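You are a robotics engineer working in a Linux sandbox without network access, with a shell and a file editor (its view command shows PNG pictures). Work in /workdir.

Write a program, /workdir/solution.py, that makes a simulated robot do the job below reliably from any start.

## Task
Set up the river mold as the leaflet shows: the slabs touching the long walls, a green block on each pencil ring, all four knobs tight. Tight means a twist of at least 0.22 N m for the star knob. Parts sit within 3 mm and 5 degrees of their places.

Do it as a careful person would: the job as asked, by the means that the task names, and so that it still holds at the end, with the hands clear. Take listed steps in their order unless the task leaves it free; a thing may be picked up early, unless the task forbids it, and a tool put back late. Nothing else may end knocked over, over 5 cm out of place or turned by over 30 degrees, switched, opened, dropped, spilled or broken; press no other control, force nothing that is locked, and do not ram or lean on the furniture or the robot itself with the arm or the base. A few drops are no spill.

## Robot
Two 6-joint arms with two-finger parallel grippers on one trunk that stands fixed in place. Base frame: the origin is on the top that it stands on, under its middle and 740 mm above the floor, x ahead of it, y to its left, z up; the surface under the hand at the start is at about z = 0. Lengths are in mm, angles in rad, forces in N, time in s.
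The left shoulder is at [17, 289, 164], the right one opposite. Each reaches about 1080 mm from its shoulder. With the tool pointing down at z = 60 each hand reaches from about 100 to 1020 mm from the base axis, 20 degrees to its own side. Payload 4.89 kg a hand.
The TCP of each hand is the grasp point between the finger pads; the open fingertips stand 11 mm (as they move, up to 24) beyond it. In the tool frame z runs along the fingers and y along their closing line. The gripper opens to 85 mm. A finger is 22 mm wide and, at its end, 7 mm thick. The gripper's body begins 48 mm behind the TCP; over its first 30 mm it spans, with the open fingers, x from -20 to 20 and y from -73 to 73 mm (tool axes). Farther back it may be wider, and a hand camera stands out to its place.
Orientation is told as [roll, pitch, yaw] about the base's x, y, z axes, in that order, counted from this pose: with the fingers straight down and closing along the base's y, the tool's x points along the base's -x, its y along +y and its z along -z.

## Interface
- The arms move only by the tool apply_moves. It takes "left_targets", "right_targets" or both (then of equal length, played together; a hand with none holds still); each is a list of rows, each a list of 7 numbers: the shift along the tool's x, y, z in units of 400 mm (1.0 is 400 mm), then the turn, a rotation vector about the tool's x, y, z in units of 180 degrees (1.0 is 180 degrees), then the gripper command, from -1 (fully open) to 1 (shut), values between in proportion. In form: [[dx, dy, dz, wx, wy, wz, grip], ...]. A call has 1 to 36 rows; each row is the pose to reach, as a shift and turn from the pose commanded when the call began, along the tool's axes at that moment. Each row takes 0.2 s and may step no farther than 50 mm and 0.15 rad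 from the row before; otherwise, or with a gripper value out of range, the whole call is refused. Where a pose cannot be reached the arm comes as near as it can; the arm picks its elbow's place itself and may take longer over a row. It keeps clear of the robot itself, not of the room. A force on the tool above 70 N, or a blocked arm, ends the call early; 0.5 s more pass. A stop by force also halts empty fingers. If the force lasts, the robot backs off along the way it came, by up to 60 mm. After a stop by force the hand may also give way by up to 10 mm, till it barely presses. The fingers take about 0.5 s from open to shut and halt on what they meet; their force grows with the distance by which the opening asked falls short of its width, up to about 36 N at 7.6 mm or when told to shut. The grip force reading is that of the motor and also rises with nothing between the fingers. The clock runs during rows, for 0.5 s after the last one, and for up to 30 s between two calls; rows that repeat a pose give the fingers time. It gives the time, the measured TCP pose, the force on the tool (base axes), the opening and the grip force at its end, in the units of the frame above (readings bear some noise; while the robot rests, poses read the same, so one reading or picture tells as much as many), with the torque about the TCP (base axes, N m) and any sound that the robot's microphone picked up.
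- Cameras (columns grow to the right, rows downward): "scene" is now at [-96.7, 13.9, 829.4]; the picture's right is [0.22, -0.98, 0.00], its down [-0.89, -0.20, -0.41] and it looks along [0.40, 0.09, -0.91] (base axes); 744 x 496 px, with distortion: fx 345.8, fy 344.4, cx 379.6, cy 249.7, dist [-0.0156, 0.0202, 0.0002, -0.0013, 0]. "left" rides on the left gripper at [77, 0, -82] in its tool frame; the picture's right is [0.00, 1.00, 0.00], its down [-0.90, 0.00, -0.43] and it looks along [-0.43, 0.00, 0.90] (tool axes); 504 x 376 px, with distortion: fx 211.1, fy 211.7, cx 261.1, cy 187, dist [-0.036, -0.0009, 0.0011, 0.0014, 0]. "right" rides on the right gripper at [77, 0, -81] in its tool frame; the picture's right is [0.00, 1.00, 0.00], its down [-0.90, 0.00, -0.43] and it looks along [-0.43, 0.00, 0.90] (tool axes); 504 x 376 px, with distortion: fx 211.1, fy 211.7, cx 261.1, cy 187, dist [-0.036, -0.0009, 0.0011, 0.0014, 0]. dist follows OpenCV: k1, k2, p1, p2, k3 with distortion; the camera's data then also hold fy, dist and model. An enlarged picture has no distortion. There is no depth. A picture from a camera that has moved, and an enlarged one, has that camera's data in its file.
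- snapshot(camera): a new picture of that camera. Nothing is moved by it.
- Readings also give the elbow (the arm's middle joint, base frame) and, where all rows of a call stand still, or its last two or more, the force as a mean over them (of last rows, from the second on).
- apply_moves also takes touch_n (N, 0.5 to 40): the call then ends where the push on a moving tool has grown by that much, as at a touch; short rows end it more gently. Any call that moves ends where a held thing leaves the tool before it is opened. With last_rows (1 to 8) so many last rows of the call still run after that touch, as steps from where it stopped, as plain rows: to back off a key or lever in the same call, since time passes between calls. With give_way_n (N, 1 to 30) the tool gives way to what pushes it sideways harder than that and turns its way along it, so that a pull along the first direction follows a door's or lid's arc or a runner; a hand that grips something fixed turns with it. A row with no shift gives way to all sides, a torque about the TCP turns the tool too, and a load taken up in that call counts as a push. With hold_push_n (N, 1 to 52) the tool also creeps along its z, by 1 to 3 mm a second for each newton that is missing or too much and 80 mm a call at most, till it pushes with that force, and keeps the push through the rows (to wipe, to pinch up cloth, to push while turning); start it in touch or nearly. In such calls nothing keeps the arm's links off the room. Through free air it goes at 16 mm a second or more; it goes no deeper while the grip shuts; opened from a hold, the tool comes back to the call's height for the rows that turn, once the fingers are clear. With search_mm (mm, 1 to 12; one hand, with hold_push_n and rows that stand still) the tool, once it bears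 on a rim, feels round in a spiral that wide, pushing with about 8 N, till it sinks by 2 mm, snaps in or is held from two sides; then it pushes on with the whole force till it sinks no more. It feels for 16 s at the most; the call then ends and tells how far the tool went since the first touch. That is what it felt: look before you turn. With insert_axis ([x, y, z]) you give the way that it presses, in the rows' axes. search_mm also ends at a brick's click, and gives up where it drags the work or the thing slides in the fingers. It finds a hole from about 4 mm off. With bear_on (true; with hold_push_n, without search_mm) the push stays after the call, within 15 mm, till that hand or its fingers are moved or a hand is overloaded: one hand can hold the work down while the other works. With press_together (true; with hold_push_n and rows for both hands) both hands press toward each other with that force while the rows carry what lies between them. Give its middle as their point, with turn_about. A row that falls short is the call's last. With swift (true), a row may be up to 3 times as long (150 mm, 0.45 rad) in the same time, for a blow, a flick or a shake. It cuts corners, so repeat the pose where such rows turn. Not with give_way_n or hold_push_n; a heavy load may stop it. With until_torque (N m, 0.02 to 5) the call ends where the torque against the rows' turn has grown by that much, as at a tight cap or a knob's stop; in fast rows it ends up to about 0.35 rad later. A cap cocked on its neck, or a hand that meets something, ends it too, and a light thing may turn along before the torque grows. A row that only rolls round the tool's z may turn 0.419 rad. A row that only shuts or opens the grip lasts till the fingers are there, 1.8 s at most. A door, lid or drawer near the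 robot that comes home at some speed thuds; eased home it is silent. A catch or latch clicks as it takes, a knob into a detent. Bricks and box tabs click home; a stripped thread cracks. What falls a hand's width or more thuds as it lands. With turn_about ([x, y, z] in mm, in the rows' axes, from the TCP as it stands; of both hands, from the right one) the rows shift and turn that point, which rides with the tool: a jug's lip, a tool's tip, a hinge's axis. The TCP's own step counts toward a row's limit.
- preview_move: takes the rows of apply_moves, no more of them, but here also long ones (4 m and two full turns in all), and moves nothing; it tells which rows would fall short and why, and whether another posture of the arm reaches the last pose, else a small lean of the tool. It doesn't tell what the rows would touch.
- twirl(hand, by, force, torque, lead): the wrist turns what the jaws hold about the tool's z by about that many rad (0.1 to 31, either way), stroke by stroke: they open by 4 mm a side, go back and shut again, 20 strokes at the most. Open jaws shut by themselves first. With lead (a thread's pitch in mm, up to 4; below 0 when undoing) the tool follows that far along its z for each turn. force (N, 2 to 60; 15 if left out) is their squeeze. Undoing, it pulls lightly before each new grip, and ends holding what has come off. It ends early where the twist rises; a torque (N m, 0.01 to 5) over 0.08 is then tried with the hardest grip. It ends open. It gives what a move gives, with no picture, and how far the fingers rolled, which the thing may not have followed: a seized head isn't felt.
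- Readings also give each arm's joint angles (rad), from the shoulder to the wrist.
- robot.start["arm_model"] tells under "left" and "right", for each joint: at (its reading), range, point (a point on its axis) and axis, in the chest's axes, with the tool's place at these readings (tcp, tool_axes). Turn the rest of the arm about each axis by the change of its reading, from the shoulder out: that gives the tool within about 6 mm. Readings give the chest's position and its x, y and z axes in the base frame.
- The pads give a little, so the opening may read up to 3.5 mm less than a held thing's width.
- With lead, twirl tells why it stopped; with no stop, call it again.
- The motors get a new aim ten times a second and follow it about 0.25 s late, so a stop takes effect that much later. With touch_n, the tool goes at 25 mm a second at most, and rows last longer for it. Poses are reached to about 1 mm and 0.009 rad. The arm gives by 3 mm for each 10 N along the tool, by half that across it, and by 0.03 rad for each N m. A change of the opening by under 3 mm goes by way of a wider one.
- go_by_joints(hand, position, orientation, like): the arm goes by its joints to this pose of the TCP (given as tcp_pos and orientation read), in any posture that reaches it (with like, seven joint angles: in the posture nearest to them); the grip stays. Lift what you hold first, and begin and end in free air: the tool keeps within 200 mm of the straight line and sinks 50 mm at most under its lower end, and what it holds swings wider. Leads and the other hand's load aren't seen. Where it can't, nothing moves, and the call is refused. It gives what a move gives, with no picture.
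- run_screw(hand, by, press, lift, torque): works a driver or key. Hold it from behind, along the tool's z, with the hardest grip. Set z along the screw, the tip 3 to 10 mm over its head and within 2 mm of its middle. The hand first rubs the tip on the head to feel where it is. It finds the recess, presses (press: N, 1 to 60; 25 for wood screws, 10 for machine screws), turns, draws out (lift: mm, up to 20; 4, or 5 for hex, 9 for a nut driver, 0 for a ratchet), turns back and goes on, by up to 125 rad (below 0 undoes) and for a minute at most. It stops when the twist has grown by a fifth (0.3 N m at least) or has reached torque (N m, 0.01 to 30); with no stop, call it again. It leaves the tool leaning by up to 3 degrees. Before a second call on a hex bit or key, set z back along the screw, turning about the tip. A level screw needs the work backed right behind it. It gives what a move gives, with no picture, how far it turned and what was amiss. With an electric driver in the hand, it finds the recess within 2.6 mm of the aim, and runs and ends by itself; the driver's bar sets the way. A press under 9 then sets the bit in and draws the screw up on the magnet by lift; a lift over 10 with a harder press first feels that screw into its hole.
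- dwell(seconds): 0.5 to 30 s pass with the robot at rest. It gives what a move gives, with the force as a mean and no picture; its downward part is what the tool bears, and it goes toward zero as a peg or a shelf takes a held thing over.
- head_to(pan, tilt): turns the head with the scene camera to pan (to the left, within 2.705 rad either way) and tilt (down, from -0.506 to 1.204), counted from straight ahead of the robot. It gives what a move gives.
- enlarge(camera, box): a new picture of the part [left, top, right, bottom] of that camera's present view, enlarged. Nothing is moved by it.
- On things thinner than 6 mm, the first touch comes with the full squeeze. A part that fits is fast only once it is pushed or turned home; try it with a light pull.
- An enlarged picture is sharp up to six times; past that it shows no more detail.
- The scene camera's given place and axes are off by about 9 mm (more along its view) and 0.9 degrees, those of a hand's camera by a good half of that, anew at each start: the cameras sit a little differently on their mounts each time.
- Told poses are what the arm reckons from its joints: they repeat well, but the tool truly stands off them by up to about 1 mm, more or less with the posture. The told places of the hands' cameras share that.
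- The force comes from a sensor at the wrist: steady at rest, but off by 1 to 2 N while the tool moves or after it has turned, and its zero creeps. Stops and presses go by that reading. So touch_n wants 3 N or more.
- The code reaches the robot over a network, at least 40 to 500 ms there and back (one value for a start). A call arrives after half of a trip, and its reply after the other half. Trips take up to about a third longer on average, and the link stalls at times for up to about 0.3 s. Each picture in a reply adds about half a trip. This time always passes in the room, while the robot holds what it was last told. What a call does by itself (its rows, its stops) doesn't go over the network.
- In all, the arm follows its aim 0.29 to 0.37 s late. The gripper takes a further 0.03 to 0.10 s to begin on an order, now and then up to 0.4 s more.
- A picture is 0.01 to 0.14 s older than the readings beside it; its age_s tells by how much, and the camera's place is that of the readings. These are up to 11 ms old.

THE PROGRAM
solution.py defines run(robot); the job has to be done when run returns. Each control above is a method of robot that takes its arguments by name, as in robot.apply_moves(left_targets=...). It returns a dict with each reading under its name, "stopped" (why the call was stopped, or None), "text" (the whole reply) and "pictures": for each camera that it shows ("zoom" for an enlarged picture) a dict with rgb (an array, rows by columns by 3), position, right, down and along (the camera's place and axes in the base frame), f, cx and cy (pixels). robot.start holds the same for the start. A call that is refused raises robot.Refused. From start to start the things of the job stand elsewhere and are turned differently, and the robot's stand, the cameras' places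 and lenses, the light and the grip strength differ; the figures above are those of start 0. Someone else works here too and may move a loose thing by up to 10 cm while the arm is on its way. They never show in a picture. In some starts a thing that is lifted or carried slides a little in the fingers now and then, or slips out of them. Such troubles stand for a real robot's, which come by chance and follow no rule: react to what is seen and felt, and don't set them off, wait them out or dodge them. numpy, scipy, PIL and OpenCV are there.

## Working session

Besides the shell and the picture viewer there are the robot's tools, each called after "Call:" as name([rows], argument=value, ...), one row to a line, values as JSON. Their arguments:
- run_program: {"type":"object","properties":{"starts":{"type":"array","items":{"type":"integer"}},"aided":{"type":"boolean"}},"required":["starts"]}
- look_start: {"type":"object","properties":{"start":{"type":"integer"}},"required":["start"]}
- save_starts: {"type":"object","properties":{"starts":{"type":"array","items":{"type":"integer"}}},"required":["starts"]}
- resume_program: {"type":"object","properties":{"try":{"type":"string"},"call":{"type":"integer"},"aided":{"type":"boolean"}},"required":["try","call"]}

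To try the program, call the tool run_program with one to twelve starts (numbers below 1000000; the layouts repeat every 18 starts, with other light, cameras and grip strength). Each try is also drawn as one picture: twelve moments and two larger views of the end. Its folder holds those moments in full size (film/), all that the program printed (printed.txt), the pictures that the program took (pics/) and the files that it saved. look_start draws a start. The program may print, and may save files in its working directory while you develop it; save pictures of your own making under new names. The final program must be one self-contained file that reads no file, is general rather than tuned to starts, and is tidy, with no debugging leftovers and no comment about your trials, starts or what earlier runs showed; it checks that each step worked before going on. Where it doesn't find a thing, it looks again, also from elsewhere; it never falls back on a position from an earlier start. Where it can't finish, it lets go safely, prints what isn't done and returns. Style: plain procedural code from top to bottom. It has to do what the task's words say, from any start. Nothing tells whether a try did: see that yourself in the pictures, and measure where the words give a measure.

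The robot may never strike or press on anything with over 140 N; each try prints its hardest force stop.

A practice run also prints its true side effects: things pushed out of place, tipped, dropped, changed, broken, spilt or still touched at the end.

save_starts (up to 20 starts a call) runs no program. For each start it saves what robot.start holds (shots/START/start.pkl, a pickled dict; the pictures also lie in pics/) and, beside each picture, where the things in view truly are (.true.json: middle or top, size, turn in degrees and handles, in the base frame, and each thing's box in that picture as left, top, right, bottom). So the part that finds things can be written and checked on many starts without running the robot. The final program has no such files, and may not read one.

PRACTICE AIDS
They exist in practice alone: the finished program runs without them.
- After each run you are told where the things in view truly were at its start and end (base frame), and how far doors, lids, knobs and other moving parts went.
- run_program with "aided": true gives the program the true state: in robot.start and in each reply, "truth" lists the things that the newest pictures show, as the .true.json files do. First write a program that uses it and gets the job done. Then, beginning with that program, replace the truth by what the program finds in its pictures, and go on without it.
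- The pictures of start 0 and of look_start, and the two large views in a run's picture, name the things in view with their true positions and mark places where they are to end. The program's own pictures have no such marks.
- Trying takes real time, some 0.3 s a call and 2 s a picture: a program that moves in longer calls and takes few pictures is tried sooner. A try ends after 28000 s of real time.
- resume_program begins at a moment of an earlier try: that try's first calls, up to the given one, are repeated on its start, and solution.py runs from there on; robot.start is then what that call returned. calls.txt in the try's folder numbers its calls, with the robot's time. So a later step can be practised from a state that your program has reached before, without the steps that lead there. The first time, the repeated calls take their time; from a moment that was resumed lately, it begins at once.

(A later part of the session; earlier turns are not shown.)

```bash
cd /workdir && cat src/c_vision.py src/e_begin.py
```

```text
# ---------------------------------------------------------------- pictures

MOUNT = np.array([[0, 0.90259, 0.43051, -76.9], [1, 0, 0, 0], [0, 0.43051, -0.90259, 82], [0, 0, 0, 1]])


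def camera_frame(shot):
    return shot.told @ frame(job.fix[shot.camera])


def to_pixels(shot, points_in_camera):
    depth = np.maximum(points_in_camera[..., 2:], 1.0)
    return points_in_camera[..., :2] / depth * shot.f + shot.centre


def project(shot, points):
    return to_pixels(shot, transform(inv(camera_frame(shot)), points))


def sample(image, pixels):
    """The nearest pixels' values; beyond the picture, those of its border."""
    return image[np.int32(np.clip(pixels[..., 1] + 0.5, 0, image.shape[0] - 1)),
                 np.int32(np.clip(pixels[..., 0] + 0.5, 0, image.shape[1] - 1))]


def robot_mask(shot):
    """Where the robot itself fills the picture."""
    capsules = MAST[:3] + [link for hand in HANDS for link in arm_links(hand, job.aim[hand][None])[0]]
    centres, radii = spheres(capsules + [(base, base + (0, 0, 40), 70) for base in job.base.values()], 16)
    centres = transform(inv(camera_frame(shot)), centres[0])
    rows, columns = shot.rgb.shape[:2]
    rays = at_height((grid(np.arange(1.5, rows, 4), np.arange(1.5, columns, 4))[:, ::-1] - shot.centre) / shot.f, 1)
    tangent = np.sqrt(np.maximum(norm(centres, axis=1) ** 2 - (radii + 10) ** 2, 1))
    hits = np.float32(rays / norm(rays, axis=1)[:, None]) @ np.float32(centres / tangent[:, None]).T
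    hidden = np.uint8(hits.max(1) > 1).reshape(len(np.arange(1.5, rows, 4)), -1)
    hidden = cv2.resize(cv2.morphologyEx(hidden, cv2.MORPH_CLOSE, np.ones((3, 3))), (columns, rows)) > 0
    for hand in HANDS:
        for box in gripper_boxes(opening(hand))[:-2 if hand == shot.camera else None]:
            hidden |= silhouette(shot, transform(frame(job.aim[hand]), grid(*box.T)), int(shot.f / 60))
    return hidden


def told_frame(picture):
    told = shift(*picture["position"])
    told[:3, :3] = Rotation.from_matrix(np.c_[picture["right"], picture["down"], picture["along"]]).as_matrix()
    return told


def mount_offset(hand, picture):
    """How far from MOUNT a hand's camera is said to sit, where that is more than the readings' error."""
    offset = (inv(frame(job.aim[hand]) @ MOUNT) @ told_frame(picture))[:3, 3]
    return shift(*offset * (abs(offset) > (2.5, 2.5, 1.5)))


def look(camera):
    """A new picture, without distortion."""
    picture = job.robot.snapshot(camera=camera)["pictures"][camera]
    told = told_frame(picture) @ inv(job.mount_offset.get(camera, np.eye(4)))
    f, border = picture["f"], 24
    lens = np.array([[f, 0, picture["cx"]], [0, picture.get("fy", f), picture["cy"]], [0, 0, 1]])
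    ideal = np.array([[f, 0, picture["cx"] + border], [0, f, picture["cy"] + border], [0, 0, 1]])
    rows, columns = picture["rgb"].shape[:2]
    u, v = cv2.initUndistortRectifyMap(lens, np.array(picture.get("dist", [0] * 5), float), None, ideal,
                                       (columns + 2 * border, rows + 2 * border), cv2.CV_32F)
    rgb = cv2.remap(np.float32(picture["rgb"]), u, v, cv2.INTER_CUBIC, borderMode=cv2.BORDER_REPLICATE)
    job.pictures += 1
    shot = SimpleNamespace(camera=camera, rgb=np.maximum(rgb, 0), f=f, centre=ideal[:2, 2], told=told,
                           number=job.pictures, mixes={}, colours={})
    if camera in HANDS:  # the camera's place tells the hand's pose more finely than the readings do
        job.aim[camera] = pose_of(told @ inv(MOUNT))
        job.bias[camera] += 0.3 * (measured(camera) - job.aim[camera])[:3]
    shot.seen = (u > 1) & (u < columns - 2) & (v > 1) & (v < rows - 2) & ~robot_mask(shot)
    return shot


def colours(shot):
    """How much each pixel looks like each material (0 to 1), judged against the bench's blue."""
    def ramp(value, low, high):
        return np.clip((value - low) / (high - low), 0, 1)

    if shot.colours:
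        return shot.colours
    logs = np.log(cv2.GaussianBlur(shot.rgb, (0, 0), 0.8) + 8)
    if shot.camera not in job.blue:
        pixels = project(shot, at_height(grid(*np.linspace(*job.bench, 60).T), 0))
        values = sample(logs, pixels)[sample(shot.seen, pixels)]
        warmth = values[:, 0] - values[:, 2]
        job.blue[shot.camera] = np.median(values[warmth < np.percentile(warmth, 15) + 0.08], axis=0)
    red, green, blue = np.moveaxis(logs - job.blue[shot.camera], -1, 0)
    warm, leafy = red - blue, ramp(green - (red + blue) / 2, 0.2, 0.35)
    bench = np.float32(ramp(warm, 0.17, 0.09) * ramp(red, -1.4, -1.1) * ramp(red, 0.5, 0.35) * (1 - leafy))
    weight = bench * shot.seen + np.float32(1e-3)
    light = red - cv2.blur(np.float32(red) * bench * shot.seen, (121, 121)) / cv2.blur(weight, (121, 121))
    pale = (1 - bench) * (0.7 * ramp(light, -1.2, -0.8) + 0.3 * ramp(light, -0.3, 0.2))
    dark = np.maximum(1 - bench, ramp(light, -0.3, -0.5)) * ramp(light, 0.3, 0.0)
    shot.colours.update(bench=bench, green=leafy, wood=ramp(warm, 0.44, 0.58) * (1 - leafy),
                        white=ramp(warm, 0.58, 0.44) * (1 - leafy) * pale,
                        black=ramp(warm, 0.70, 0.56) * (1 - leafy) * dark,
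                        light=ramp(warm, 0.62, 0.5) * (1 - bench) * ramp(red, 0.0, 0.3))
    return shot.colours


def silhouette(shot, points, grow=2):
    mask = np.zeros(shot.rgb.shape[:2], np.uint8)
    points = transform(inv(camera_frame(shot)), points)
    pixels = to_pixels(shot, points[points[:, 2] > 10])
    if len(pixels) > 2:
        hull = cv2.convexHull(np.int32(np.round(pixels)))
        cv2.fillConvexPoly(mask, hull, 1)
        cv2.polylines(mask, [hull], True, 1, 2 * grow)
    return mask > 0


def shadow_of(shot, things, grow=2):
    """The pixels that these things cover."""
    mask = np.zeros(shot.seen.shape, bool)
    for thing in things:
        mask |= silhouette(shot, transform(thing.frame, thing.kind.body), grow)
    return mask


def without(shot, hidden):
    return SimpleNamespace(**{**vars(shot), "seen": shot.seen & ~hidden})


# ---------------------------------------------------------------- finding shapes in pictures

def edge_in_picture(shot, feature, in_camera):
    """The points of an edge that face the camera, their pixels, outward normals and pixels per mm."""
    sight = inv(in_camera)[:3, 3] - feature.points
    facing = (sight[:, None] * feature.faces).sum(2) > 0
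    shown = np.flatnonzero(facing[:, 0] != facing[:, 1])
    for radius, z in feature.cores:
        points, ray = feature.points[shown], sight[shown]
        shown = shown[norm((points * ray[:, 2:] + ray * (z - points[:, 2:]))[:, :2], axis=1) > radius * abs(ray[:, 2])]
    points = feature.points[shown]
    pixels, ahead, outward = (to_pixels(shot, transform(in_camera, points + step))
                              for step in (0, feature.along[shown], feature.outward[shown]))
    normals = (ahead - pixels)[:, ::-1] * (1, -1)
    normals /= np.maximum(norm(normals, axis=1), 1e-9)[:, None]
    normals *= np.sign(((outward - pixels) * normals).sum(1))[:, None]
    return points, pixels, normals, shot.f / np.maximum(transform(in_camera, points)[:, 2:], 40)


def trace_edge(shot, feature, in_camera, reach):
    """Looks for an edge within reach (mm) of where it is expected. Gives the model's points that
    are in view, the pixels found for them, the edge's normals there and which were clear."""
    points, pixels, normals, scale = edge_in_picture(shot, feature, in_camera)
    keep = sample(shot.seen, pixels + 2 * normals) & sample(shot.seen, pixels - 2 * normals)
    points, pixels, normals, wide = points[keep], pixels[keep], normals[keep], np.clip(reach * scale[keep], 1.5, 60)
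    if not keep.any():
        return points, pixels, normals, np.zeros(0, bool)
    steps = np.arange(-wide.max() - 3, wide.max() + 3, 0.5)
    across = pixels[:, None] + steps[:, None] * normals[:, None]
    if feature.mix not in shot.mixes:
        shot.mixes[feature.mix] = cv2.GaussianBlur(shot.rgb @ np.float32(feature.mix), (0, 0), 0.7)
    profile = ndimage.map_coordinates(shot.mixes[feature.mix], [across[..., 1], across[..., 0]],
                                      order=1, mode="nearest")
    slope = 2 * ndimage.gaussian_filter1d(profile, 1.3, axis=1, order=1)
    answer = {"falls": -slope, "rises": slope, "changes": abs(slope),
              "line": -6 * ndimage.gaussian_filter1d(slope, 1.5, axis=1, order=1)}[feature.look]
    peaks = (answer >= np.roll(answer, 1, 1)) & (answer > np.roll(answer, -1, 1)) & (abs(steps) < wide)
    peaks &= sample(shot.seen, across)
    best = np.argmax(answer * peaks * (1 - 0.5 * (steps / wide) ** 2), axis=1)
    rows = np.arange(len(best))
    before, top, after = (answer[rows, (best + k) % len(steps)] for k in (-1, 0, 1))
    offset = steps[best] + 0.25 * np.clip((after - before) / np.maximum(2 * top - before - after, 1e-6), -1, 1)
    return points, pixels + offset[:, None] * normals, normals, peaks[rows, best] & (top > 1.5)


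def fit_edges(shots, edges, in_camera, spread, reaches):
    """Finds the numbers x, each about 0 +- spread, at which in_camera(x, shot) lays the edges onto
    the pictures. Gives x and the share of the edges in view that agree."""
    spread = np.array(spread, float)
    x, unit = np.zeros(len(spread)), np.eye(len(spread))

    def misses(scaled):
        return np.concatenate([((to_pixels(shot, transform(in_camera(scaled * spread, shot), points)) - pixels)
                                * normals).sum(1)[clear] for shot, (points, pixels, normals, clear) in traces])

    for reach in reaches:
        traces = [(shot, [np.concatenate(parts) for parts in zip(*[
            trace_edge(shot, feature, in_camera(x * spread, shot), reach) for feature in edges])]) for shot in shots]
        miss = misses(x)
        if len(miss) < 12:
            return x * spread, 0.0
        slopes = np.array([(misses(x + 1e-3 * step) - miss) / 1e-3 for step in unit])
        for _ in range(6):
            weighted = slopes / (max(0.4, 1.5 * np.percentile(abs(miss), 75)) ** 2 + miss ** 2)
            x = x - np.linalg.solve(weighted @ slopes.T + 9 * unit, weighted @ miss + 9 * x)
            miss = misses(x)
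    allowed = np.concatenate([np.full(trace[3].sum(), max(1.3, shot.f / 250)) for shot, trace in traces])
    return x * spread, (abs(miss) < allowed).sum() / sum(len(trace[3]) for _, trace in traces)


LEVEL = (8, 8, 0.2, 0.001, 0.001, 0.3)  # how far the pose of something that lies flat may be off
ASKEW = (10, 10, 10, 0.3, 0.3, 0.3)  # and of something that leans


def fit_thing(shots, kind, place, spread=LEVEL, reaches=(5, 3, 1.5)):
    """Refines a thing's place by shifting it and turning it about its middle."""
    pivot = shift(*(place @ kind.middle)[:3, 3])
    before, after = {id(shot): inv(camera_frame(shot)) @ pivot for shot in shots}, inv(pivot) @ place
    x, share = fit_edges(shots, kind.edges, lambda x, shot: before[id(shot)] @ frame(x) @ after, spread, reaches)
    return pivot @ frame(x) @ after, share


def search_outline(shot, likeness, feature, places, positions, slack):
    """Shifts each of the places to each of the positions. Gives for each position the place with
    which the colour best fills the silhouette and ends within slack (mm) of it, and a score up to 1."""
    inside, outside = np.float32(likeness * shot.seen), np.float32(np.where(shot.seen, likeness, 0.3))
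    to_camera, centre = inv(camera_frame(shot)), positions.mean(0)
    moves = np.float32((positions - centre) @ to_camera[:3, :3].T)[:, None]
    scores = np.zeros((len(places), len(positions)))
    length, width, _ = np.ptp(feature.points, axis=0)  # the ends of a slender thing get more weight
    for score, place in zip(scores, places):
        in_camera = to_camera @ shift(*centre) @ place
        points, _, normals, scale = edge_in_picture(shot, feature, in_camera)
        weights = np.cumsum(np.where(abs(points[:, 0]) > length / 2 - 1.1, max(length / width / 2, 1), 1))
        some = np.searchsorted(weights, np.linspace(0, weights[-1], 48, endpoint=False))
        points = np.float32(transform(in_camera, points[some]))
        margin = (np.maximum(slack * scale, 1.5) * normals)[some]
        k = np.flatnonzero(sample(inside, to_pixels(shot, moves + points[::6]) - margin[::6]).mean(1) > 0.3)
        pixels = to_pixels(shot, moves[k] + points)
        score[k] = sample(inside, pixels - margin).mean(1) - sample(outside, pixels + margin).mean(1)
    return scores.argmax(0), scores.max(0)


def best_place(shot, patch, kind, lie=np.eye(4), step=3.0):
    """Where a thing that lies in this way explains a patch of the picture best, and a score."""
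    middle = (lie @ kind.middle)[:3, 3]
    cells = at_height(grid(*[np.arange(*span, step) for span in job.bench.T]), 0)
    cells = cells[sample(patch, project(shot, cells + middle))]
    if not len(cells):
        return lie, 0.0
    period = kind.period if abs(lie[2, 2]) > 0.99 else 2 * np.pi
    places = [shift(yaw=yaw) @ lie for yaw in np.arange(0, period + 1e-6, min(14 / kind.length, 0.22))]
    best, scores = search_outline(shot, colours(shot)[kind.colour], kind.edges[0], places, cells, 1.2 * step)
    k = np.argmax(scores)
    return shift(*cells[k]) @ places[best[k]], scores[k]


def judge(shot, kind, place):
    """How much of a thing's silhouette is in view, and how well its colour stops there: all round
    and at both ends (score), or all round and at one end (lenient). An end with no bench behind it passes."""
    points, pixels, normals, scale = edge_in_picture(shot, kind.edges[0], inv(camera_frame(shot)) @ place)
    margin, likeness = (1.2 + 1.5 * scale) * normals, colours(shot)[kind.colour]
    in_view = sample(shot.seen, pixels + margin) & sample(shot.seen, pixels - margin)
    stops = sample(likeness, pixels - margin) - sample(likeness, pixels + margin) > 0.25
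    all_round, ends = stops[in_view].sum() / max(in_view.sum(), 3), []
    for x in (-kind.length / 2, kind.length / 2):
        end, tip = in_view & (kind.round | (abs(points[:, 0] - x) < 1.1)), transform(place, [(x, 0, 0)])
        if gap_to_edge(tip) < 25:
            ends.append(0.7)
        elif end.sum() > 2:
            ends.append(stops[end].mean())
    return SimpleNamespace(in_view=in_view.mean(), ends=len(ends), score=min([all_round] + ends),
                           lenient=min(all_round, max(ends + [0.5] * (2 - len(ends)))))


def find_bench(shot, slack):
    """Finds the blue top from its width and length as far as it is mostly blue."""
    cells = grid(np.arange(-200, 1000, 2.0), np.arange(-800, 1000, 2.0))
    pixels = project(shot, at_height(cells, 0))
    seen = sample(shot.seen, pixels).reshape(600, -1)
    blue = seen & (sample(colours(shot)["bench"], pixels).reshape(600, -1) > 0.5)
    blue = cv2.morphologyEx(np.uint8(blue), cv2.MORPH_OPEN, np.ones((11, 11)))
    xs = np.flatnonzero(blue.sum(1) > 90)
    ys = np.flatnonzero(blue[xs].sum(0) > 30 + 0.3 * seen[xs].sum(0))
    xs = np.flatnonzero(blue[:, ys].sum(1) > 30 + 0.2 * seen[:, ys].sum(1))
    corners = cells.reshape(600, -1, 2)[xs[[0, -1]], ys[[0, -1]]] if len(xs) else np.zeros((2, 2))
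    deeper, wider = corners[1] - corners[0] - BENCH
    if abs(deeper) > slack or not -200 < wider < slack:  # the left arm may hide its left end
        raise Trouble("the bench isn't in full view")
    job.bench = np.minimum(corners[0], job.base["right"][:2] - 80) + [(0, 0), BENCH]  # the arm's foot stands on it


def find_plate(shot):
    job.plate, score = best_place(shot, colours(shot)["light"] > 0.5, KIT["plate"], step=7.0)
    _, share = fit_thing([shot], KIT["plate"], job.plate, (20, 20, 20, 0.02, 0.02, 0.1), (12, 8, 5))
    if score + share < 1.3:
        raise Trouble("the mold's plate isn't in view")


def find_leaflet(shot):
    """The leaflet leans behind the plate, facing the robot."""
    feet = grid(np.arange(job.plate[0, 3] + 100, job.bench[1, 0] - 100, 3),
                np.arange(job.bench[0, 1] + 200, job.bench[1, 1] - 200, 4), [0])
    yaws = np.arange(-0.3, 0.3, 0.02)
    best, scores = search_outline(shot, colours(shot)["light"], marking(SHEET, 0, 48, "light", "falls"),
                                  [shift(pitch=SHEET_PITCH, yaw=yaw) for yaw in yaws], feet, 5)
    if scores.max() < 0.3:
        raise Trouble("the leaflet isn't in view")
    job.leaflet = shift(*feet[np.argmax(scores)], yaw=yaws[best[np.argmax(scores)]])


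def calibrate(hand, height):
    """Sees the plate from four sides, which tells its place and how the camera sits on the hand."""
    park(OTHER[hand])
    shots, fits, side = [], [], 1 if hand == "right" else -1
    for x, y, z, yaw in [(-70, 35, 190, -1.4), (-35, -30, 160, 0), (-70, -35, 190, 1.5), (30, 0, 210, 2.9)]:
        travel(hand, np.r_[job.plate[:2, 3] + (x, side * y), z + height, 0, 0, side * yaw], 85)
        shots.append(look(hand))
    for plate in job.plate @ shift([0, 18, 0, -18, 0], [0, 0, 18, 0, -18]):
        x, share = fit_edges(shots, KIT["plate"].edges,
                             lambda x, shot: inv(shot.told @ frame(x[:6])) @ plate @ frame(x[6:]),
                             [5, 5, 8, 0.01, 0.01, 0.01, 20, 20, 0.01, 0.001, 0.001, 0.06], (30, 20, 12, 6, 3, 2))
        fits.append((share, x[:6], plate @ shift(x[6], x[7], yaw=x[11])))
    share, fix, plate = max(fits, key=lambda fit: fit[0])
    if share < 0.8:
        raise Trouble(f"the {hand} camera doesn't make out the plate")
    job.fix[hand], job.plate, job.plate_for[hand] = fix, plate, plate


def calibrate_scene(shot, seen):
    """Finds how the head camera sits from where it has seen the plate and where that really is."""
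    rays = transform(inv(shot.told), [seen[:3, 3], job.plate[:3, 3]])
    turn = np.r_[0, 0, 0, np.cross(*rays) / norm(rays, axis=1).prod()]
    x, _ = fit_edges([shot], KIT["plate"].edges, lambda x, _: inv(shot.told @ frame(turn + x)) @ job.plate,
                     [6, 6, 15, 0.015, 0.015, 0.025], (20, 12, 6, 4))
    job.fix["scene"] = turn + x


def begin(robot):
    start = robot.start
    vars(job).clear()
    vars(job).update(
        robot=robot, reply=start, pictures=0, loose=[], placed=[], blue={}, plate_for={},
        fix={camera: np.zeros(6) for camera in HANDS + ("scene",)}, grip=dict.fromkeys(HANDS), rings=[], upset=False,
        bias={hand: np.zeros(3) for hand in HANDS}, gap=dict.fromkeys(HANDS, 85.0), setbacks=0,
        bumps={hand: [] for hand in HANDS},
        base={hand: np.add(start["arm_model"][hand]["point"][0], start["chest position"]) for hand in HANDS})
    job.chance = np.random.default_rng(0)
    job.aim = {hand: measured(hand) for hand in HANDS}
    job.mount_offset = {hand: mount_offset(hand, start["pictures"][hand]) for hand in HANDS}
    job.bench = np.array([job.base["right"][:2], job.base["left"][:2] + (400, 0)])  # until it is seen


def overview(slack):
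    """Finds the bench, the plate and the leaflet with the head camera, turning the head if need be."""
    for pan, tilt in [(0.2, 1.12), (0, 1.2), (0.45, 1.0), (-0.2, 1.0)]:
        shot = look("scene")
        if works(find_bench, shot, slack) and (job.plate_for or works(find_plate, shot)) and works(find_leaflet, shot):
            return shot
        job.reply = job.robot.head_to(pan=pan, tilt=tilt)
        job.blue.clear()
    raise Trouble("the bench with the mold's plate can't be found")


def get_bearings():
    for hand in HANDS:
        straight(hand, raised(job.aim[hand], max(0, 320 - job.aim[hand][2])))
        straight(hand, raised(PARK[hand], 20), rest=2)
    shot = overview(70)
    seen = job.plate
    for hand in ("right", "left"):
        if not any(works(calibrate, hand, height) for height in (0, 35, 70)):
            raise Trouble(f"the {hand} camera can't be calibrated")
    calibrate_scene(shot, seen)
    park("left")
    overview(25)
```

```bash
cd /workdir && cat src/d_scan.py; cat tools/lab.py tools/dev.py
```

```text
# ---------------------------------------------------------------- keeping track of the loose parts

class Part:
    def __init__(self, kind, place):
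        self.kind, self.frame = kind, place
        self.seen_in, self.sharpness = 0, 0.0  # the last picture that showed it; pixels per mm behind its frame
        self.doubted = False  # whether the last picture that should have shown it didn't
        self.suspect = False  # whether it may have fallen over
        self.grooves = 0.0  # how surely a long wall's grooves are on the side that its frame says


def middle_of(part):
    return (part.frame @ part.kind.middle)[:3, 3]


def upright(part):
    return part.frame[2, 2] > 0.9999


def propped(part):
    """Whether a part leans or lies on something other than the bench."""
    return not any(abs((part.frame @ inv(lie))[2] - (0, 0, 1, 0)) @ (100, 100, 0, 1) < 2 for lie in part.kind.lies)


def loose(kind):
    return [part for part in job.loose if part.kind is kind]


def carried():
    return [Part(grip.part.kind, frame(job.aim[hand]) @ inv(grip.frame)) for hand, grip in job.grip.items() if grip]


def missing(kind):
    return COUNTS[kind.name] - sum(part.kind is kind for part in job.loose + job.placed + carried())


def open_bench(shot):
    """The picture without the studs, the leaflet, what the hands hold and all beyond the bench."""
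    sheet = transform(job.leaflet @ shift(pitch=SHEET_PITCH), at_height(along_outline(SHEET, 400)[0], 0))
    corners = job.bench.mean(0) + along_outline(rectangle(*np.ptp(job.bench, axis=0)), 400)[0]
    hidden = silhouette(shot, sheet, 3) | ~silhouette(shot, np.vstack([at_height(corners, z) for z in (0, 45)]))
    for stud in STUDS:
        hidden |= silhouette(shot, transform(job.plate, grid([-4, 4], [-4, 4], [PLATE_TOP, STUD_TOP]) + (*stud, 0)))
    return without(shot, hidden | shadow_of(shot, carried()))


def without_known(shot, but=None, colour=None):
    """The picture without the mold and the known parts. For a part that may lie on top of them,
    only those of its own colour are left out."""
    things = [part for part in job.placed + job.loose
              if part is not but and not part.doubted and colour in (None, part.kind.colour)]
    if colour in (None, "white"):
        things.append(Part(KIT["plate"], job.plate))
    return without(shot, shadow_of(shot, things))


def groove_contrast(shot, place):
    """How much darker a long wall's top is where its grooves should be than across from them."""
    spots = grid([x + step for x in (-GROOVE_X, GROOVE_X) for step in (-3, 0, 3)], [6.5, 7.5], [44])
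    grooves, across = (project(shot, transform(place, spots * (1, side, 1))) for side in (-1, 1))
    darker = np.log((sample(shot.rgb[..., 0], across) + 20) / (sample(shot.rgb[..., 0], grooves) + 20))
    return (darker * (sample(shot.seen, grooves) & sample(shot.seen, across))).mean()


def note(shot, part, place):
    """Takes over the place at which a picture shows a part, unless a much closer picture gave it."""
    sharpness = shot.f / apart(place, shot.told)
    part.seen_in, part.doubted = shot.number, False
    if sharpness < 0.7 * part.sharpness and apart(place, part.frame) < 5:
        return
    part.frame, part.sharpness = place, sharpness
    if part.kind.name == "long wall" and upright(part) and sharpness > 0.6:
        part.grooves += sharpness ** 2 * groove_contrast(shot, place)
        if part.grooves < 0:
            part.frame, part.grooves = place @ shift(yaw=np.pi), -part.grooves


def follow(shot, part):
    """Refines a known part's place; forgets the part where the picture shows bare bench instead."""
    shot = without_known(shot, part, part.kind.colour if propped(part) else None)
    in_view = judge(shot, part.kind, part.frame).in_view
    if in_view < 0.3:
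        return
    place, share = fit_thing([shot], part.kind, part.frame)
    verdict = judge(shot, part.kind, place)
    if share + verdict.lenient > 1.15 and verdict.lenient > 0.35:
        note(shot, part, place)
        return
    part.doubted = upright(part) or not part.kind.round  # a small fallen part merges with its shadow
    covered = shadow_of(shot, [part], 1) & shot.seen
    if in_view > 0.6 and colours(shot)["bench"][covered].sum() > 0.8 * covered.sum():
        job.loose.remove(part)


def discover(shot, kind, fallen):
    """The places, with scores, of the unknown parts of this kind, upright or fallen, that the picture shows."""
    def coloured(shot):
        return ndimage.binary_opening(ndimage.binary_fill_holes(colours(shot)[kind.colour] * shot.seen > 0.5))

    whole, shot = shot, without_known(shot, colour=kind.colour if fallen else None)
    patches, _ = ndimage.label(coloured(whole if fallen else shot))
    lies, spread, least, in_view, ends = kind.lies[:1], LEVEL, 0.4, 0.65, 2
    if fallen:
        lies = [shift(z=z) @ lie for z in (0, 19, 38, 62) for lie in kind.lies]
        spread, least, in_view, ends = ASKEW, 0.2, 0.45 if kind.round else 0.35, 1
    for label in np.flatnonzero(np.bincount(patches[coloured(shot)]) > 1.2 * kind.length):
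        for _ in range(4):
            place, score = max([best_place(shot, patches == label, kind, lie) for lie in lies],
                               key=lambda found: found[1])
            if score < least:
                break
            place, share = fit_thing([shot], kind, place, spread, (8, 5, 3, 1.5))
            verdict = judge(shot, kind, place)
            if share + verdict.score < 1.35 or verdict.score < 0.5 or verdict.in_view < in_view or verdict.ends < ends:
                break
            if gap_to_surroundings(middle_of(Part(kind, place))[None, None]) > 0:
                yield place, share + verdict.score
            shot = without(shot, shadow_of(shot, [Part(kind, place)]))


def scan(shot):
    """Brings the list of loose parts up to date with a picture."""
    shot = open_bench(shot)
    for part in list(job.loose):
        follow(shot, part)
    for fallen, kind in product([False] + [True] * (job.upset and shot.camera in HANDS), map(KIT.get, COUNTS)):
        if not missing(kind) and (fallen or not any(part.doubted for part in loose(kind))):
            continue
        for place, _ in sorted(discover(shot, kind, fallen), key=lambda found: -found[1]):
            unseen = [part for part in loose(kind) if part.seen_in != shot.number and not fallen]
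            moved = [part for part in unseen if part.doubted and apart(part.frame, place) < 120]
            if moved or unseen and not missing(kind):
                job.loose.remove(min(moved or unseen, key=lambda part: apart(part.frame, place)))
            if missing(kind):
                job.loose.append(Part(kind, place))
                job.loose[-1].suspect = job.upset
                note(shot, job.loose[-1], place)


def survey(camera):
    shot = look(camera)
    scan(shot)
    return shot


def nearer_hand(spot):
    return "left" if spot[1] > job.plate[1, 3] + 120 else "right"


def whim(count):
    """Random costs that grow with each setback, so that what failed isn't just repeated."""
    return job.setbacks * job.chance.uniform(0, 1, count)


def viewpoint(hand, spot, distance, yaw):
    """A pose from which the hand's camera sees the spot, as steeply and as near to yaw as may be,
    and how unhandy it is."""
    turn, slant, more = grid(np.arange(-6, 6) * np.pi / 6, [-0.3, 0, 0.35, 0.7, 1.0], [0, -40, 60]).T
    hands = shift(*spot, pitch=slant, yaw=yaw + turn) @ shift(77 - 0.35 * (distance + more), 0, distance + more - 82)
    poses = pose_of(hands)
    sight = np.linspace(np.tile(spot, (len(poses), 1)), (hands @ MOUNT)[:, :3, 3], 12, axis=1)
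    in_the_way = MAST + arm_links(hand, poses)[0][:5] + arm_links(OTHER[hand], PARK[OTHER[hand]][None])[0]
    good = (clearance(hand, poses, 85, obstacles()) > 10) & (gap_to_capsules(sight, 0, in_the_way) > 25)
    costs = np.where(good & (poses[:, 2] > 75), 3 * abs(slant) + abs(turn) + abs(more) / 50, np.inf)
    costs += whim(len(costs))
    return poses[np.argmin(costs)], costs.min()


def view(spot, distance, yaw, hands=HANDS, take=survey):
    """A close picture of a spot, or None where no hand's camera gets there."""
    options = {hand: viewpoint(hand, spot, distance, yaw) for hand in hands}
    hand = min(hands, key=lambda hand: options[hand][1] + 4 * (hand != nearer_hand(spot)))
    if options[hand][1] == np.inf:
        return None
    park(OTHER[hand])
    return take(hand) if works(travel, hand, options[hand][0], 85) else None


def examine(part):
    """Finds from three sides how a part lies that may have fallen over; forgets it if it isn't there."""
    kind, middle = part.kind, middle_of(part)
    yaw = wrap(np.arctan2(part.frame[1, 0], part.frame[0, 0]), np.pi)
    shots = [view(middle, 160 + kind.length / 3, yaw + turn, take=look) for turn in (-1.57, 0, 1.57)]
    part.suspect = False
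    if not any(shots) and possible_grips([part], HANDS, True):
        return
    job.loose.remove(part)
    shots, fits, maps = [without_known(open_bench(shot), colour=kind.colour) for shot in shots if shot], [], obstacles()
    lifts = middle[2] - (kind.lies @ kind.middle)[:, 2, 3]
    for shot, lie in product(shots, [*kind.lies, *(shift(z=lifts) @ kind.lies)[lifts > 8]]):
        guess, score = best_place(shot, shadow_of(shot, [part], 5), kind, lie)
        pivot = shift(*(guess @ kind.middle)[:3, 3])
        turns = np.arange(4 if kind.round else 1) * np.pi / 2 if score > 0.25 else []
        for turn, spread in product(turns, (LEVEL, ASKEW)):
            place = pivot @ shift(yaw=turn) @ inv(pivot) @ guess
            place, share = fit_thing(shots, kind, place, spread, (12, 8, 5, 3, 1.5))
            body = transform(place, kind.body)
            afloat = max(0, min(body[:, 2].min(), *gap_to_things(body[None], maps)) - 2)
            score = np.mean([judge(other, kind, place).score for other in shots])
            fits.append((share + score + 0.2 * (not propped(Part(kind, place))) - 0.03 * afloat, place))
    quality, part.frame = max(fits, key=lambda fit: fit[0], default=(0, None))
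    if quality > 1.25:
        part.doubted, part.grooves = False, 0.0
        job.loose.append(part)


def examine_suspects():
    for part in [part for part in job.loose if part.suspect]:
        examine(part)


def search(kinds):
    """Looks closely wherever the bench hasn't been seen bare, until all parts of these kinds are known."""
    axes = [np.arange(low + 25, high - 25, 5) for low, high in job.bench.T]
    cells = at_height(grid(*axes), 0)
    for yaw, berth in (0, 12), (1.5, -1), (-1.5, -1):  # at first it keeps away from known things
        doubt = 0.4 * (gap_to_surroundings(cells[:, None]) > 10)
        shots = [survey(hand) for hand in HANDS]
        for _ in range(10):
            for shot in filter(None, shots + [survey("scene")]):
                pixels, shot = project(shot, cells), without_known(open_bench(shot))
                seen = sample(shot.seen, pixels) & (doubt > 0)
                doubt[seen] = sample(colours(shot)["bench"], pixels[seen]) < 0.5
            examine_suspects()
            if not any(map(missing, kinds)):
                return
            blind = (doubt * (gap_to_things(cells[:, None], obstacles()) > berth)).reshape(len(axes[0]), -1)
            shares = (cv2.GaussianBlur(blind, (0, 0), 4) + 3 * cv2.GaussianBlur(blind, (0, 0), 14)).ravel()
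            if shares.max() < 0.1:
                break
            spot = cells[np.argmax(shares)]
            doubt[norm(cells - spot, axis=1) < 60] = 0
            shots = [view(spot, 280, yaw)]
        job.upset = True


"""Offline helpers: load a run's log and restore the job state of any picture."""
import os; os.environ['OPENBLAS_NUM_THREADS']='1'
import sys,pickle,time,glob,copy; sys.path.insert(0,'/workdir'); sys.path.insert(0,'/workdir/tools')
import solution as S
from solution import *
from montage import montage
np.set_printoptions(legacy='1.25')
def load(run):
    g=glob.glob(f'/workdir/runs/{run}/log.pkl') or glob.glob(f'/workdir/runs/{run}*/log.pkl')
    f=open(g[0],'rb'); L=pickle.load(f)
    if isinstance(L,list): return L
    L=[L]
    while f.peek(1): L.append(pickle.load(f))
    return L
def _back(x):
    if getattr(x,'part',None) is True:
        p=Part(KIT[x.kind],x.frame); vars(p).update({k:v for k,v in vars(x).items() if k not in('kind','part')}); return p
    if isinstance(x,SimpleNamespace) and hasattr(x,'kind'):
        p=Part(KIT[x.kind.name],x.frame); p.held=getattr(x,'held',None); return p
    if isinstance(x,SimpleNamespace): return SimpleNamespace(**_back(vars(x)))
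    if isinstance(x,list): return [_back(v) for v in x]
    if isinstance(x,dict): return {k:_back(v) for k,v in x.items()}
    return copy.deepcopy(x)
def restore(e):
    vars(job).clear(); vars(job).update(upset=False,chance=np.random.default_rng(0),setbacks=0,misses=0,bumps={h:[] for h in HANDS}); vars(job).update(_back(e['job']))
    if hasattr(job,'load'): job.grip={h:p and SimpleNamespace(part=p,hand=h,frame=inv(p.held),width=opening(h),gap=opening(h)+10) for h,p in job.load.items()}
    s=copy.copy(e['shot']); s.rgb=np.float32(s.rgb); s.mixes={}; s.colours={}; s.number=getattr(s,"number",e["call"]); return s
def show(shot,mask=True):
    im=np.uint8(np.clip(shot.rgb,0,255)).copy()
    if mask: im[~shot.seen]=im[~shot.seen]//4*3+np.uint8([40,0,0])
    return im
def draw(im,shot,kind,place,col=(0,255,0),scale=1):
    for f in kind.edges:
        for p in edge_in_picture(shot,f,inv(camera_frame(shot))@place)[1]:
            if abs(p).max()<3000: cv2.circle(im,tuple(np.int32(np.round((p+.5)*scale-.5))),0,col)
    return im
NAMES={'walnut slab':'slab','long wall':'long wall','short wall':'short wall','clamp bar':'bar','hold-down block':'block','star knob':'knob'}
def from_truth(t):
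    k=KIT[NAMES[t['name']]]
    return Part(k,shift(t['centre'][0],t['centre'][1],t['foot_top_z'][0],yaw=np.radians(t['yaw']+(90 if k.name in('short wall','bar') else 0))))
def truths(e): return [from_truth(t) for t in e['truth'] if t['name'] in NAMES]
def err(p,T):
    c=[t for t in T if t.kind is p.kind]
    if not c: return np.full(3,999.)
    t=min(c,key=lambda t:norm(t.frame[:3,3]-p.frame[:3,3])); d=pose_of(inv(t.frame)@p.frame)
    return np.r_[d[:2],np.degrees(wrap(d[5]+(np.pi/2 if p.kind.name=='knob' else 0),p.kind.period)) if p.kind.period else 0]
def pics(specs,cols=3,scale=.8,mask=True,out='/workdir/tmp/m1.png'):
    """specs: {run: [picture numbers]}; draws the known parts"""
    ims=[]
    for r,ks in specs.items():
        L=load(r)
        for k in ks:
            s=restore(L[k]); im=show(open_bench(s) if mask==2 else s,mask)
            if mask:
                for p in job.loose+job.placed: draw(im,s,p.kind,p.frame,(255,0,255) if p.doubted else (0,255,0))
            cv2.putText(im,f'{r[4:]} #{k}',(5,20),0,.6,(255,255,0),2); ims.append(im)
    montage(out,ims,cols,scale)
def why(hand,poses,gap,maps,load=None,stance=PARK):
    poses, other = np.atleast_2d(poses), stance[OTHER[hand]]
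    links, allowed = arm_links(hand, poses)
    oth=[(a, b, radius + 15) for a, b, radius in arm_links(OTHER[hand], other[None])[0]]+[(*transform(frame(other), [(0, 0, 40), (-20, 0, 80)]), 100)]
    c,r = spheres(links[1:], 7); body=gripper_points(gap)
    if load is not None:
        rim = along_outline(load.kind.outline, 90)[0]
        body = np.vstack([body] + [transform(load.held, at_height(rim, z)) for z in (-SAG, load.kind.height)])
    P=transform(frame(poses),body)
    D=dict(allowed=allowed*200-100,armmast=gap_to_capsules(c,r,MAST)-8,armother=gap_to_capsules(c,r,oth)-8,armroom=gap_to_room(c,r),self=gap_to_capsules(c[:,28:],r[28:],links[:3])-26,armleaf=gap_to_leaflet(c,r)-10,low=(c[:,28:,2]-r[28:]).min(1)-40,
      things=gap_to_things(P,maps),leaf=gap_to_leaflet(P,0)-4,room=gap_to_room(P,0),gmast=gap_to_capsules(P,0,MAST)-5,gother=gap_to_capsules(P,0,oth)-5,gown=gap_to_capsules(P,0,links[:5])-21)
    A=np.array(list(D.values())); return [(list(D)[k],round(float(v),1)) for k,v in zip(A.argmin(0),A.min(0))]
def pp(T):
    p = pose_of(T) if np.ndim(T) == 2 else np.array(T); return np.r_[p[:3], np.degrees(p[3:])]
np.set_printoptions(suppress=True, precision=2, linewidth=200)
def stream(run):
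    f=open(glob.glob(f'/workdir/runs/{run}/log.pkl')[0],'rb'); k=0
    while f.peek(1):
        yield k,pickle.load(f); k+=1
import warnings; warnings.simplefilter('ignore')


# ---- development hooks
import pickle, time, copy, traceback
np.set_printoptions(suppress=True, precision=2, linewidth=200)
LOG = []; DEV = SimpleNamespace(tag='', truth=[], calls=0, depth=0)
def _by(): return [f.name for f in traceback.extract_stack() if f.name in globals() and f.name not in ('run', 'play', 'straight', '_by', 'look', 'f', 'survey')]
class Rec:
    def __init__(s, r): s.r = r; s.start = r.start; s.Refused = r.Refused
    def __getattr__(s, n):
        def f(**k):
            r = getattr(s.r, n)(**k); DEV.calls += 1
            if 'truth' in r: DEV.truth = r['truth']
            extra = [l for l in r['text'].split('\n') if not l.startswith(('left_', 'right_', 'chest', 'head', 'clock', 'taken', 'left joints', 'right joints'))]
            extra = ' | '.join(extra).replace("the force on the tool changed by as much as was asked; the commanded pose now lies on the row's line, as far along as the tool got", 'TOUCH')
            if n not in ('snapshot', 'enlarge'):
                h = k.get('hand') or ('left' if 'left_targets' in k else 'right')
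                print('   %s%d t=%s %s %s' % ('[' if extra else '.', DEV.calls, r.get('clock'), h[0], '>'.join(_by()[-2:])), pp(r[h + '_tcp_pos'] + r[h + '_orientation']).round(1), 'F', r[h + '_wrist_force'], 'T', r[h + '_torque'], 'w', r[h + '_grip_width'], extra[:400])
            return r
        return f
def _plain(x):
    if isinstance(x, Part): return SimpleNamespace(part=True, **{k: (v.name if k == 'kind' else _plain(v)) for k, v in vars(x).items()})
    if isinstance(x, list): return [_plain(v) for v in x]
    if isinstance(x, dict): return {k: _plain(v) for k, v in x.items() if k not in ('robot', 'lens', 'pictures_', 'truth')}
    if isinstance(x, SimpleNamespace): return SimpleNamespace(**_plain(vars(x)))
    return copy.deepcopy(x)
def state():
    return _plain(vars(job) | {'reply': {k: v for k, v in job.reply.items() if k != 'pictures'}})
_look = look
def look(camera, *a, **k):
    aim = job.aim[camera].copy() if camera in HANDS else None
    s = _look(camera, *a, **k)
    c = copy.copy(s); c.rgb = np.uint8(np.clip(s.rgb + .5, 0, 255)); c.mixes = {}; c.colours = {}
    drift = None if aim is None else difference(aim, job.aim[camera])
    print('   .%d look#%d' % (DEV.calls, len(LOG)), camera, '>'.join(_by()[-2:]), '' if aim is None else pp(drift))
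    with open('log.pkl', 'ab') as file: pickle.dump(dict(shot=c, job=state(), truth=DEV.truth, tag=DEV.tag, call=DEV.calls, by=_by(), drift=drift), file)
    LOG.append(0)
    return s
def pp(T):
    p = pose_of(T) if np.ndim(T) == 2 else np.array(T); return np.r_[p[:3], np.degrees(p[3:])]
_pick_up = pick_up
def pick_up(grip):
    DEV.tag = grip.part.kind.name
    print('PICK', DEV.tag, grip.hand, pp(grip.part.frame), 'grip', pp(grip.frame), 'gap', round(grip.gap, 1), 'final', grip.final, 'grooves', round(grip.part.grooves, 2), 'loose', len(job.loose), 't', job.reply['clock'])
    return _pick_up(grip)
import sys
def _watch(name, show):
    """Prints some of a function's local values when it ends."""
    f = globals()[name]
    def g(*a, **k):
        box = {}
        def prof(fr, ev, arg):
            if ev == 'call' and fr.f_code is f.__code__: box['f'] = fr; sys.setprofile(None)
        sys.setprofile(prof)
        try: return f(*a, **k)
        finally:
            sys.setprofile(None)
            try: print(name.upper(), *eval(show, {**globals(), **box['f'].f_locals}))
            except Exception as e: print(name.upper(), '?', repr(e))
    globals()[name] = g
_watch('check_hold', "(kind.name, np.round([x, z, np.degrees(pitch), ahead, share], 2))")
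_watch('plate_error', "((seen - plate)[:2, 3], round(share, 2))")
_watch('insert', "(kind.name, round(height, 1))")
_watch('feel_top', "(part.kind.name, round(height, 1))")
_watch('push_slab', "(met, pp(inv(place) @ slab.frame), round(share, 2))")
_off_ring = off_ring
def off_ring(shot, block):
    d = _off_ring(shot, block); print('OFF_RING', round(d, 2)); return d
_watch('examine', "(kind.name, round(quality, 2), pp(part.frame @ kind.middle) if fits else middle)")
_watch('put_down', "(part.kind.name, pp(place), pp(pose))")
def resume(path, index):
    """Takes the state logged with a picture."""
    file = open(path, 'rb'); e = pickle.load(file)
    e = e[index] if isinstance(e, list) else [e, *[pickle.load(file) for _ in range(index)]][-1]
    def back(x):
        if getattr(x, 'part', None) is True:
            p = Part(KIT[x.kind], x.frame); vars(p).update({k: v for k, v in vars(x).items() if k not in ('kind', 'part')}); return p
        if isinstance(x, SimpleNamespace): return SimpleNamespace(**back(vars(x)))
        if isinstance(x, list): return [back(v) for v in x]
        if isinstance(x, dict): return {k: back(v) for k, v in x.items()}
        return x
    vars(job).update(back(e['job'])); DEV.calls = e['call']
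_run = run
def run(robot):
    import sys
    t0 = time.time(); c0 = time.process_time(); out = sys.stdout; sys.stdout = open('log.txt', 'w', buffering=1)
    try: _run(Rec(robot))
    except BaseException: traceback.print_exc(file=sys.stdout, limit=-5)
    finally:
        import resource
        print('real', round(time.time() - t0), 'cpu', round(time.process_time() - c0), 'pictures', len(LOG), 'MB', resource.getrusage(resource.RUSAGE_SELF).ru_maxrss // 1024)
        sys.stdout.close(); sys.stdout = out; print(''.join(l[:160].rstrip() + '\n' for i, l in enumerate(open('log.txt').readlines()[::-1]) if i < 2 or l.startswith('Setback'))[:400])
```

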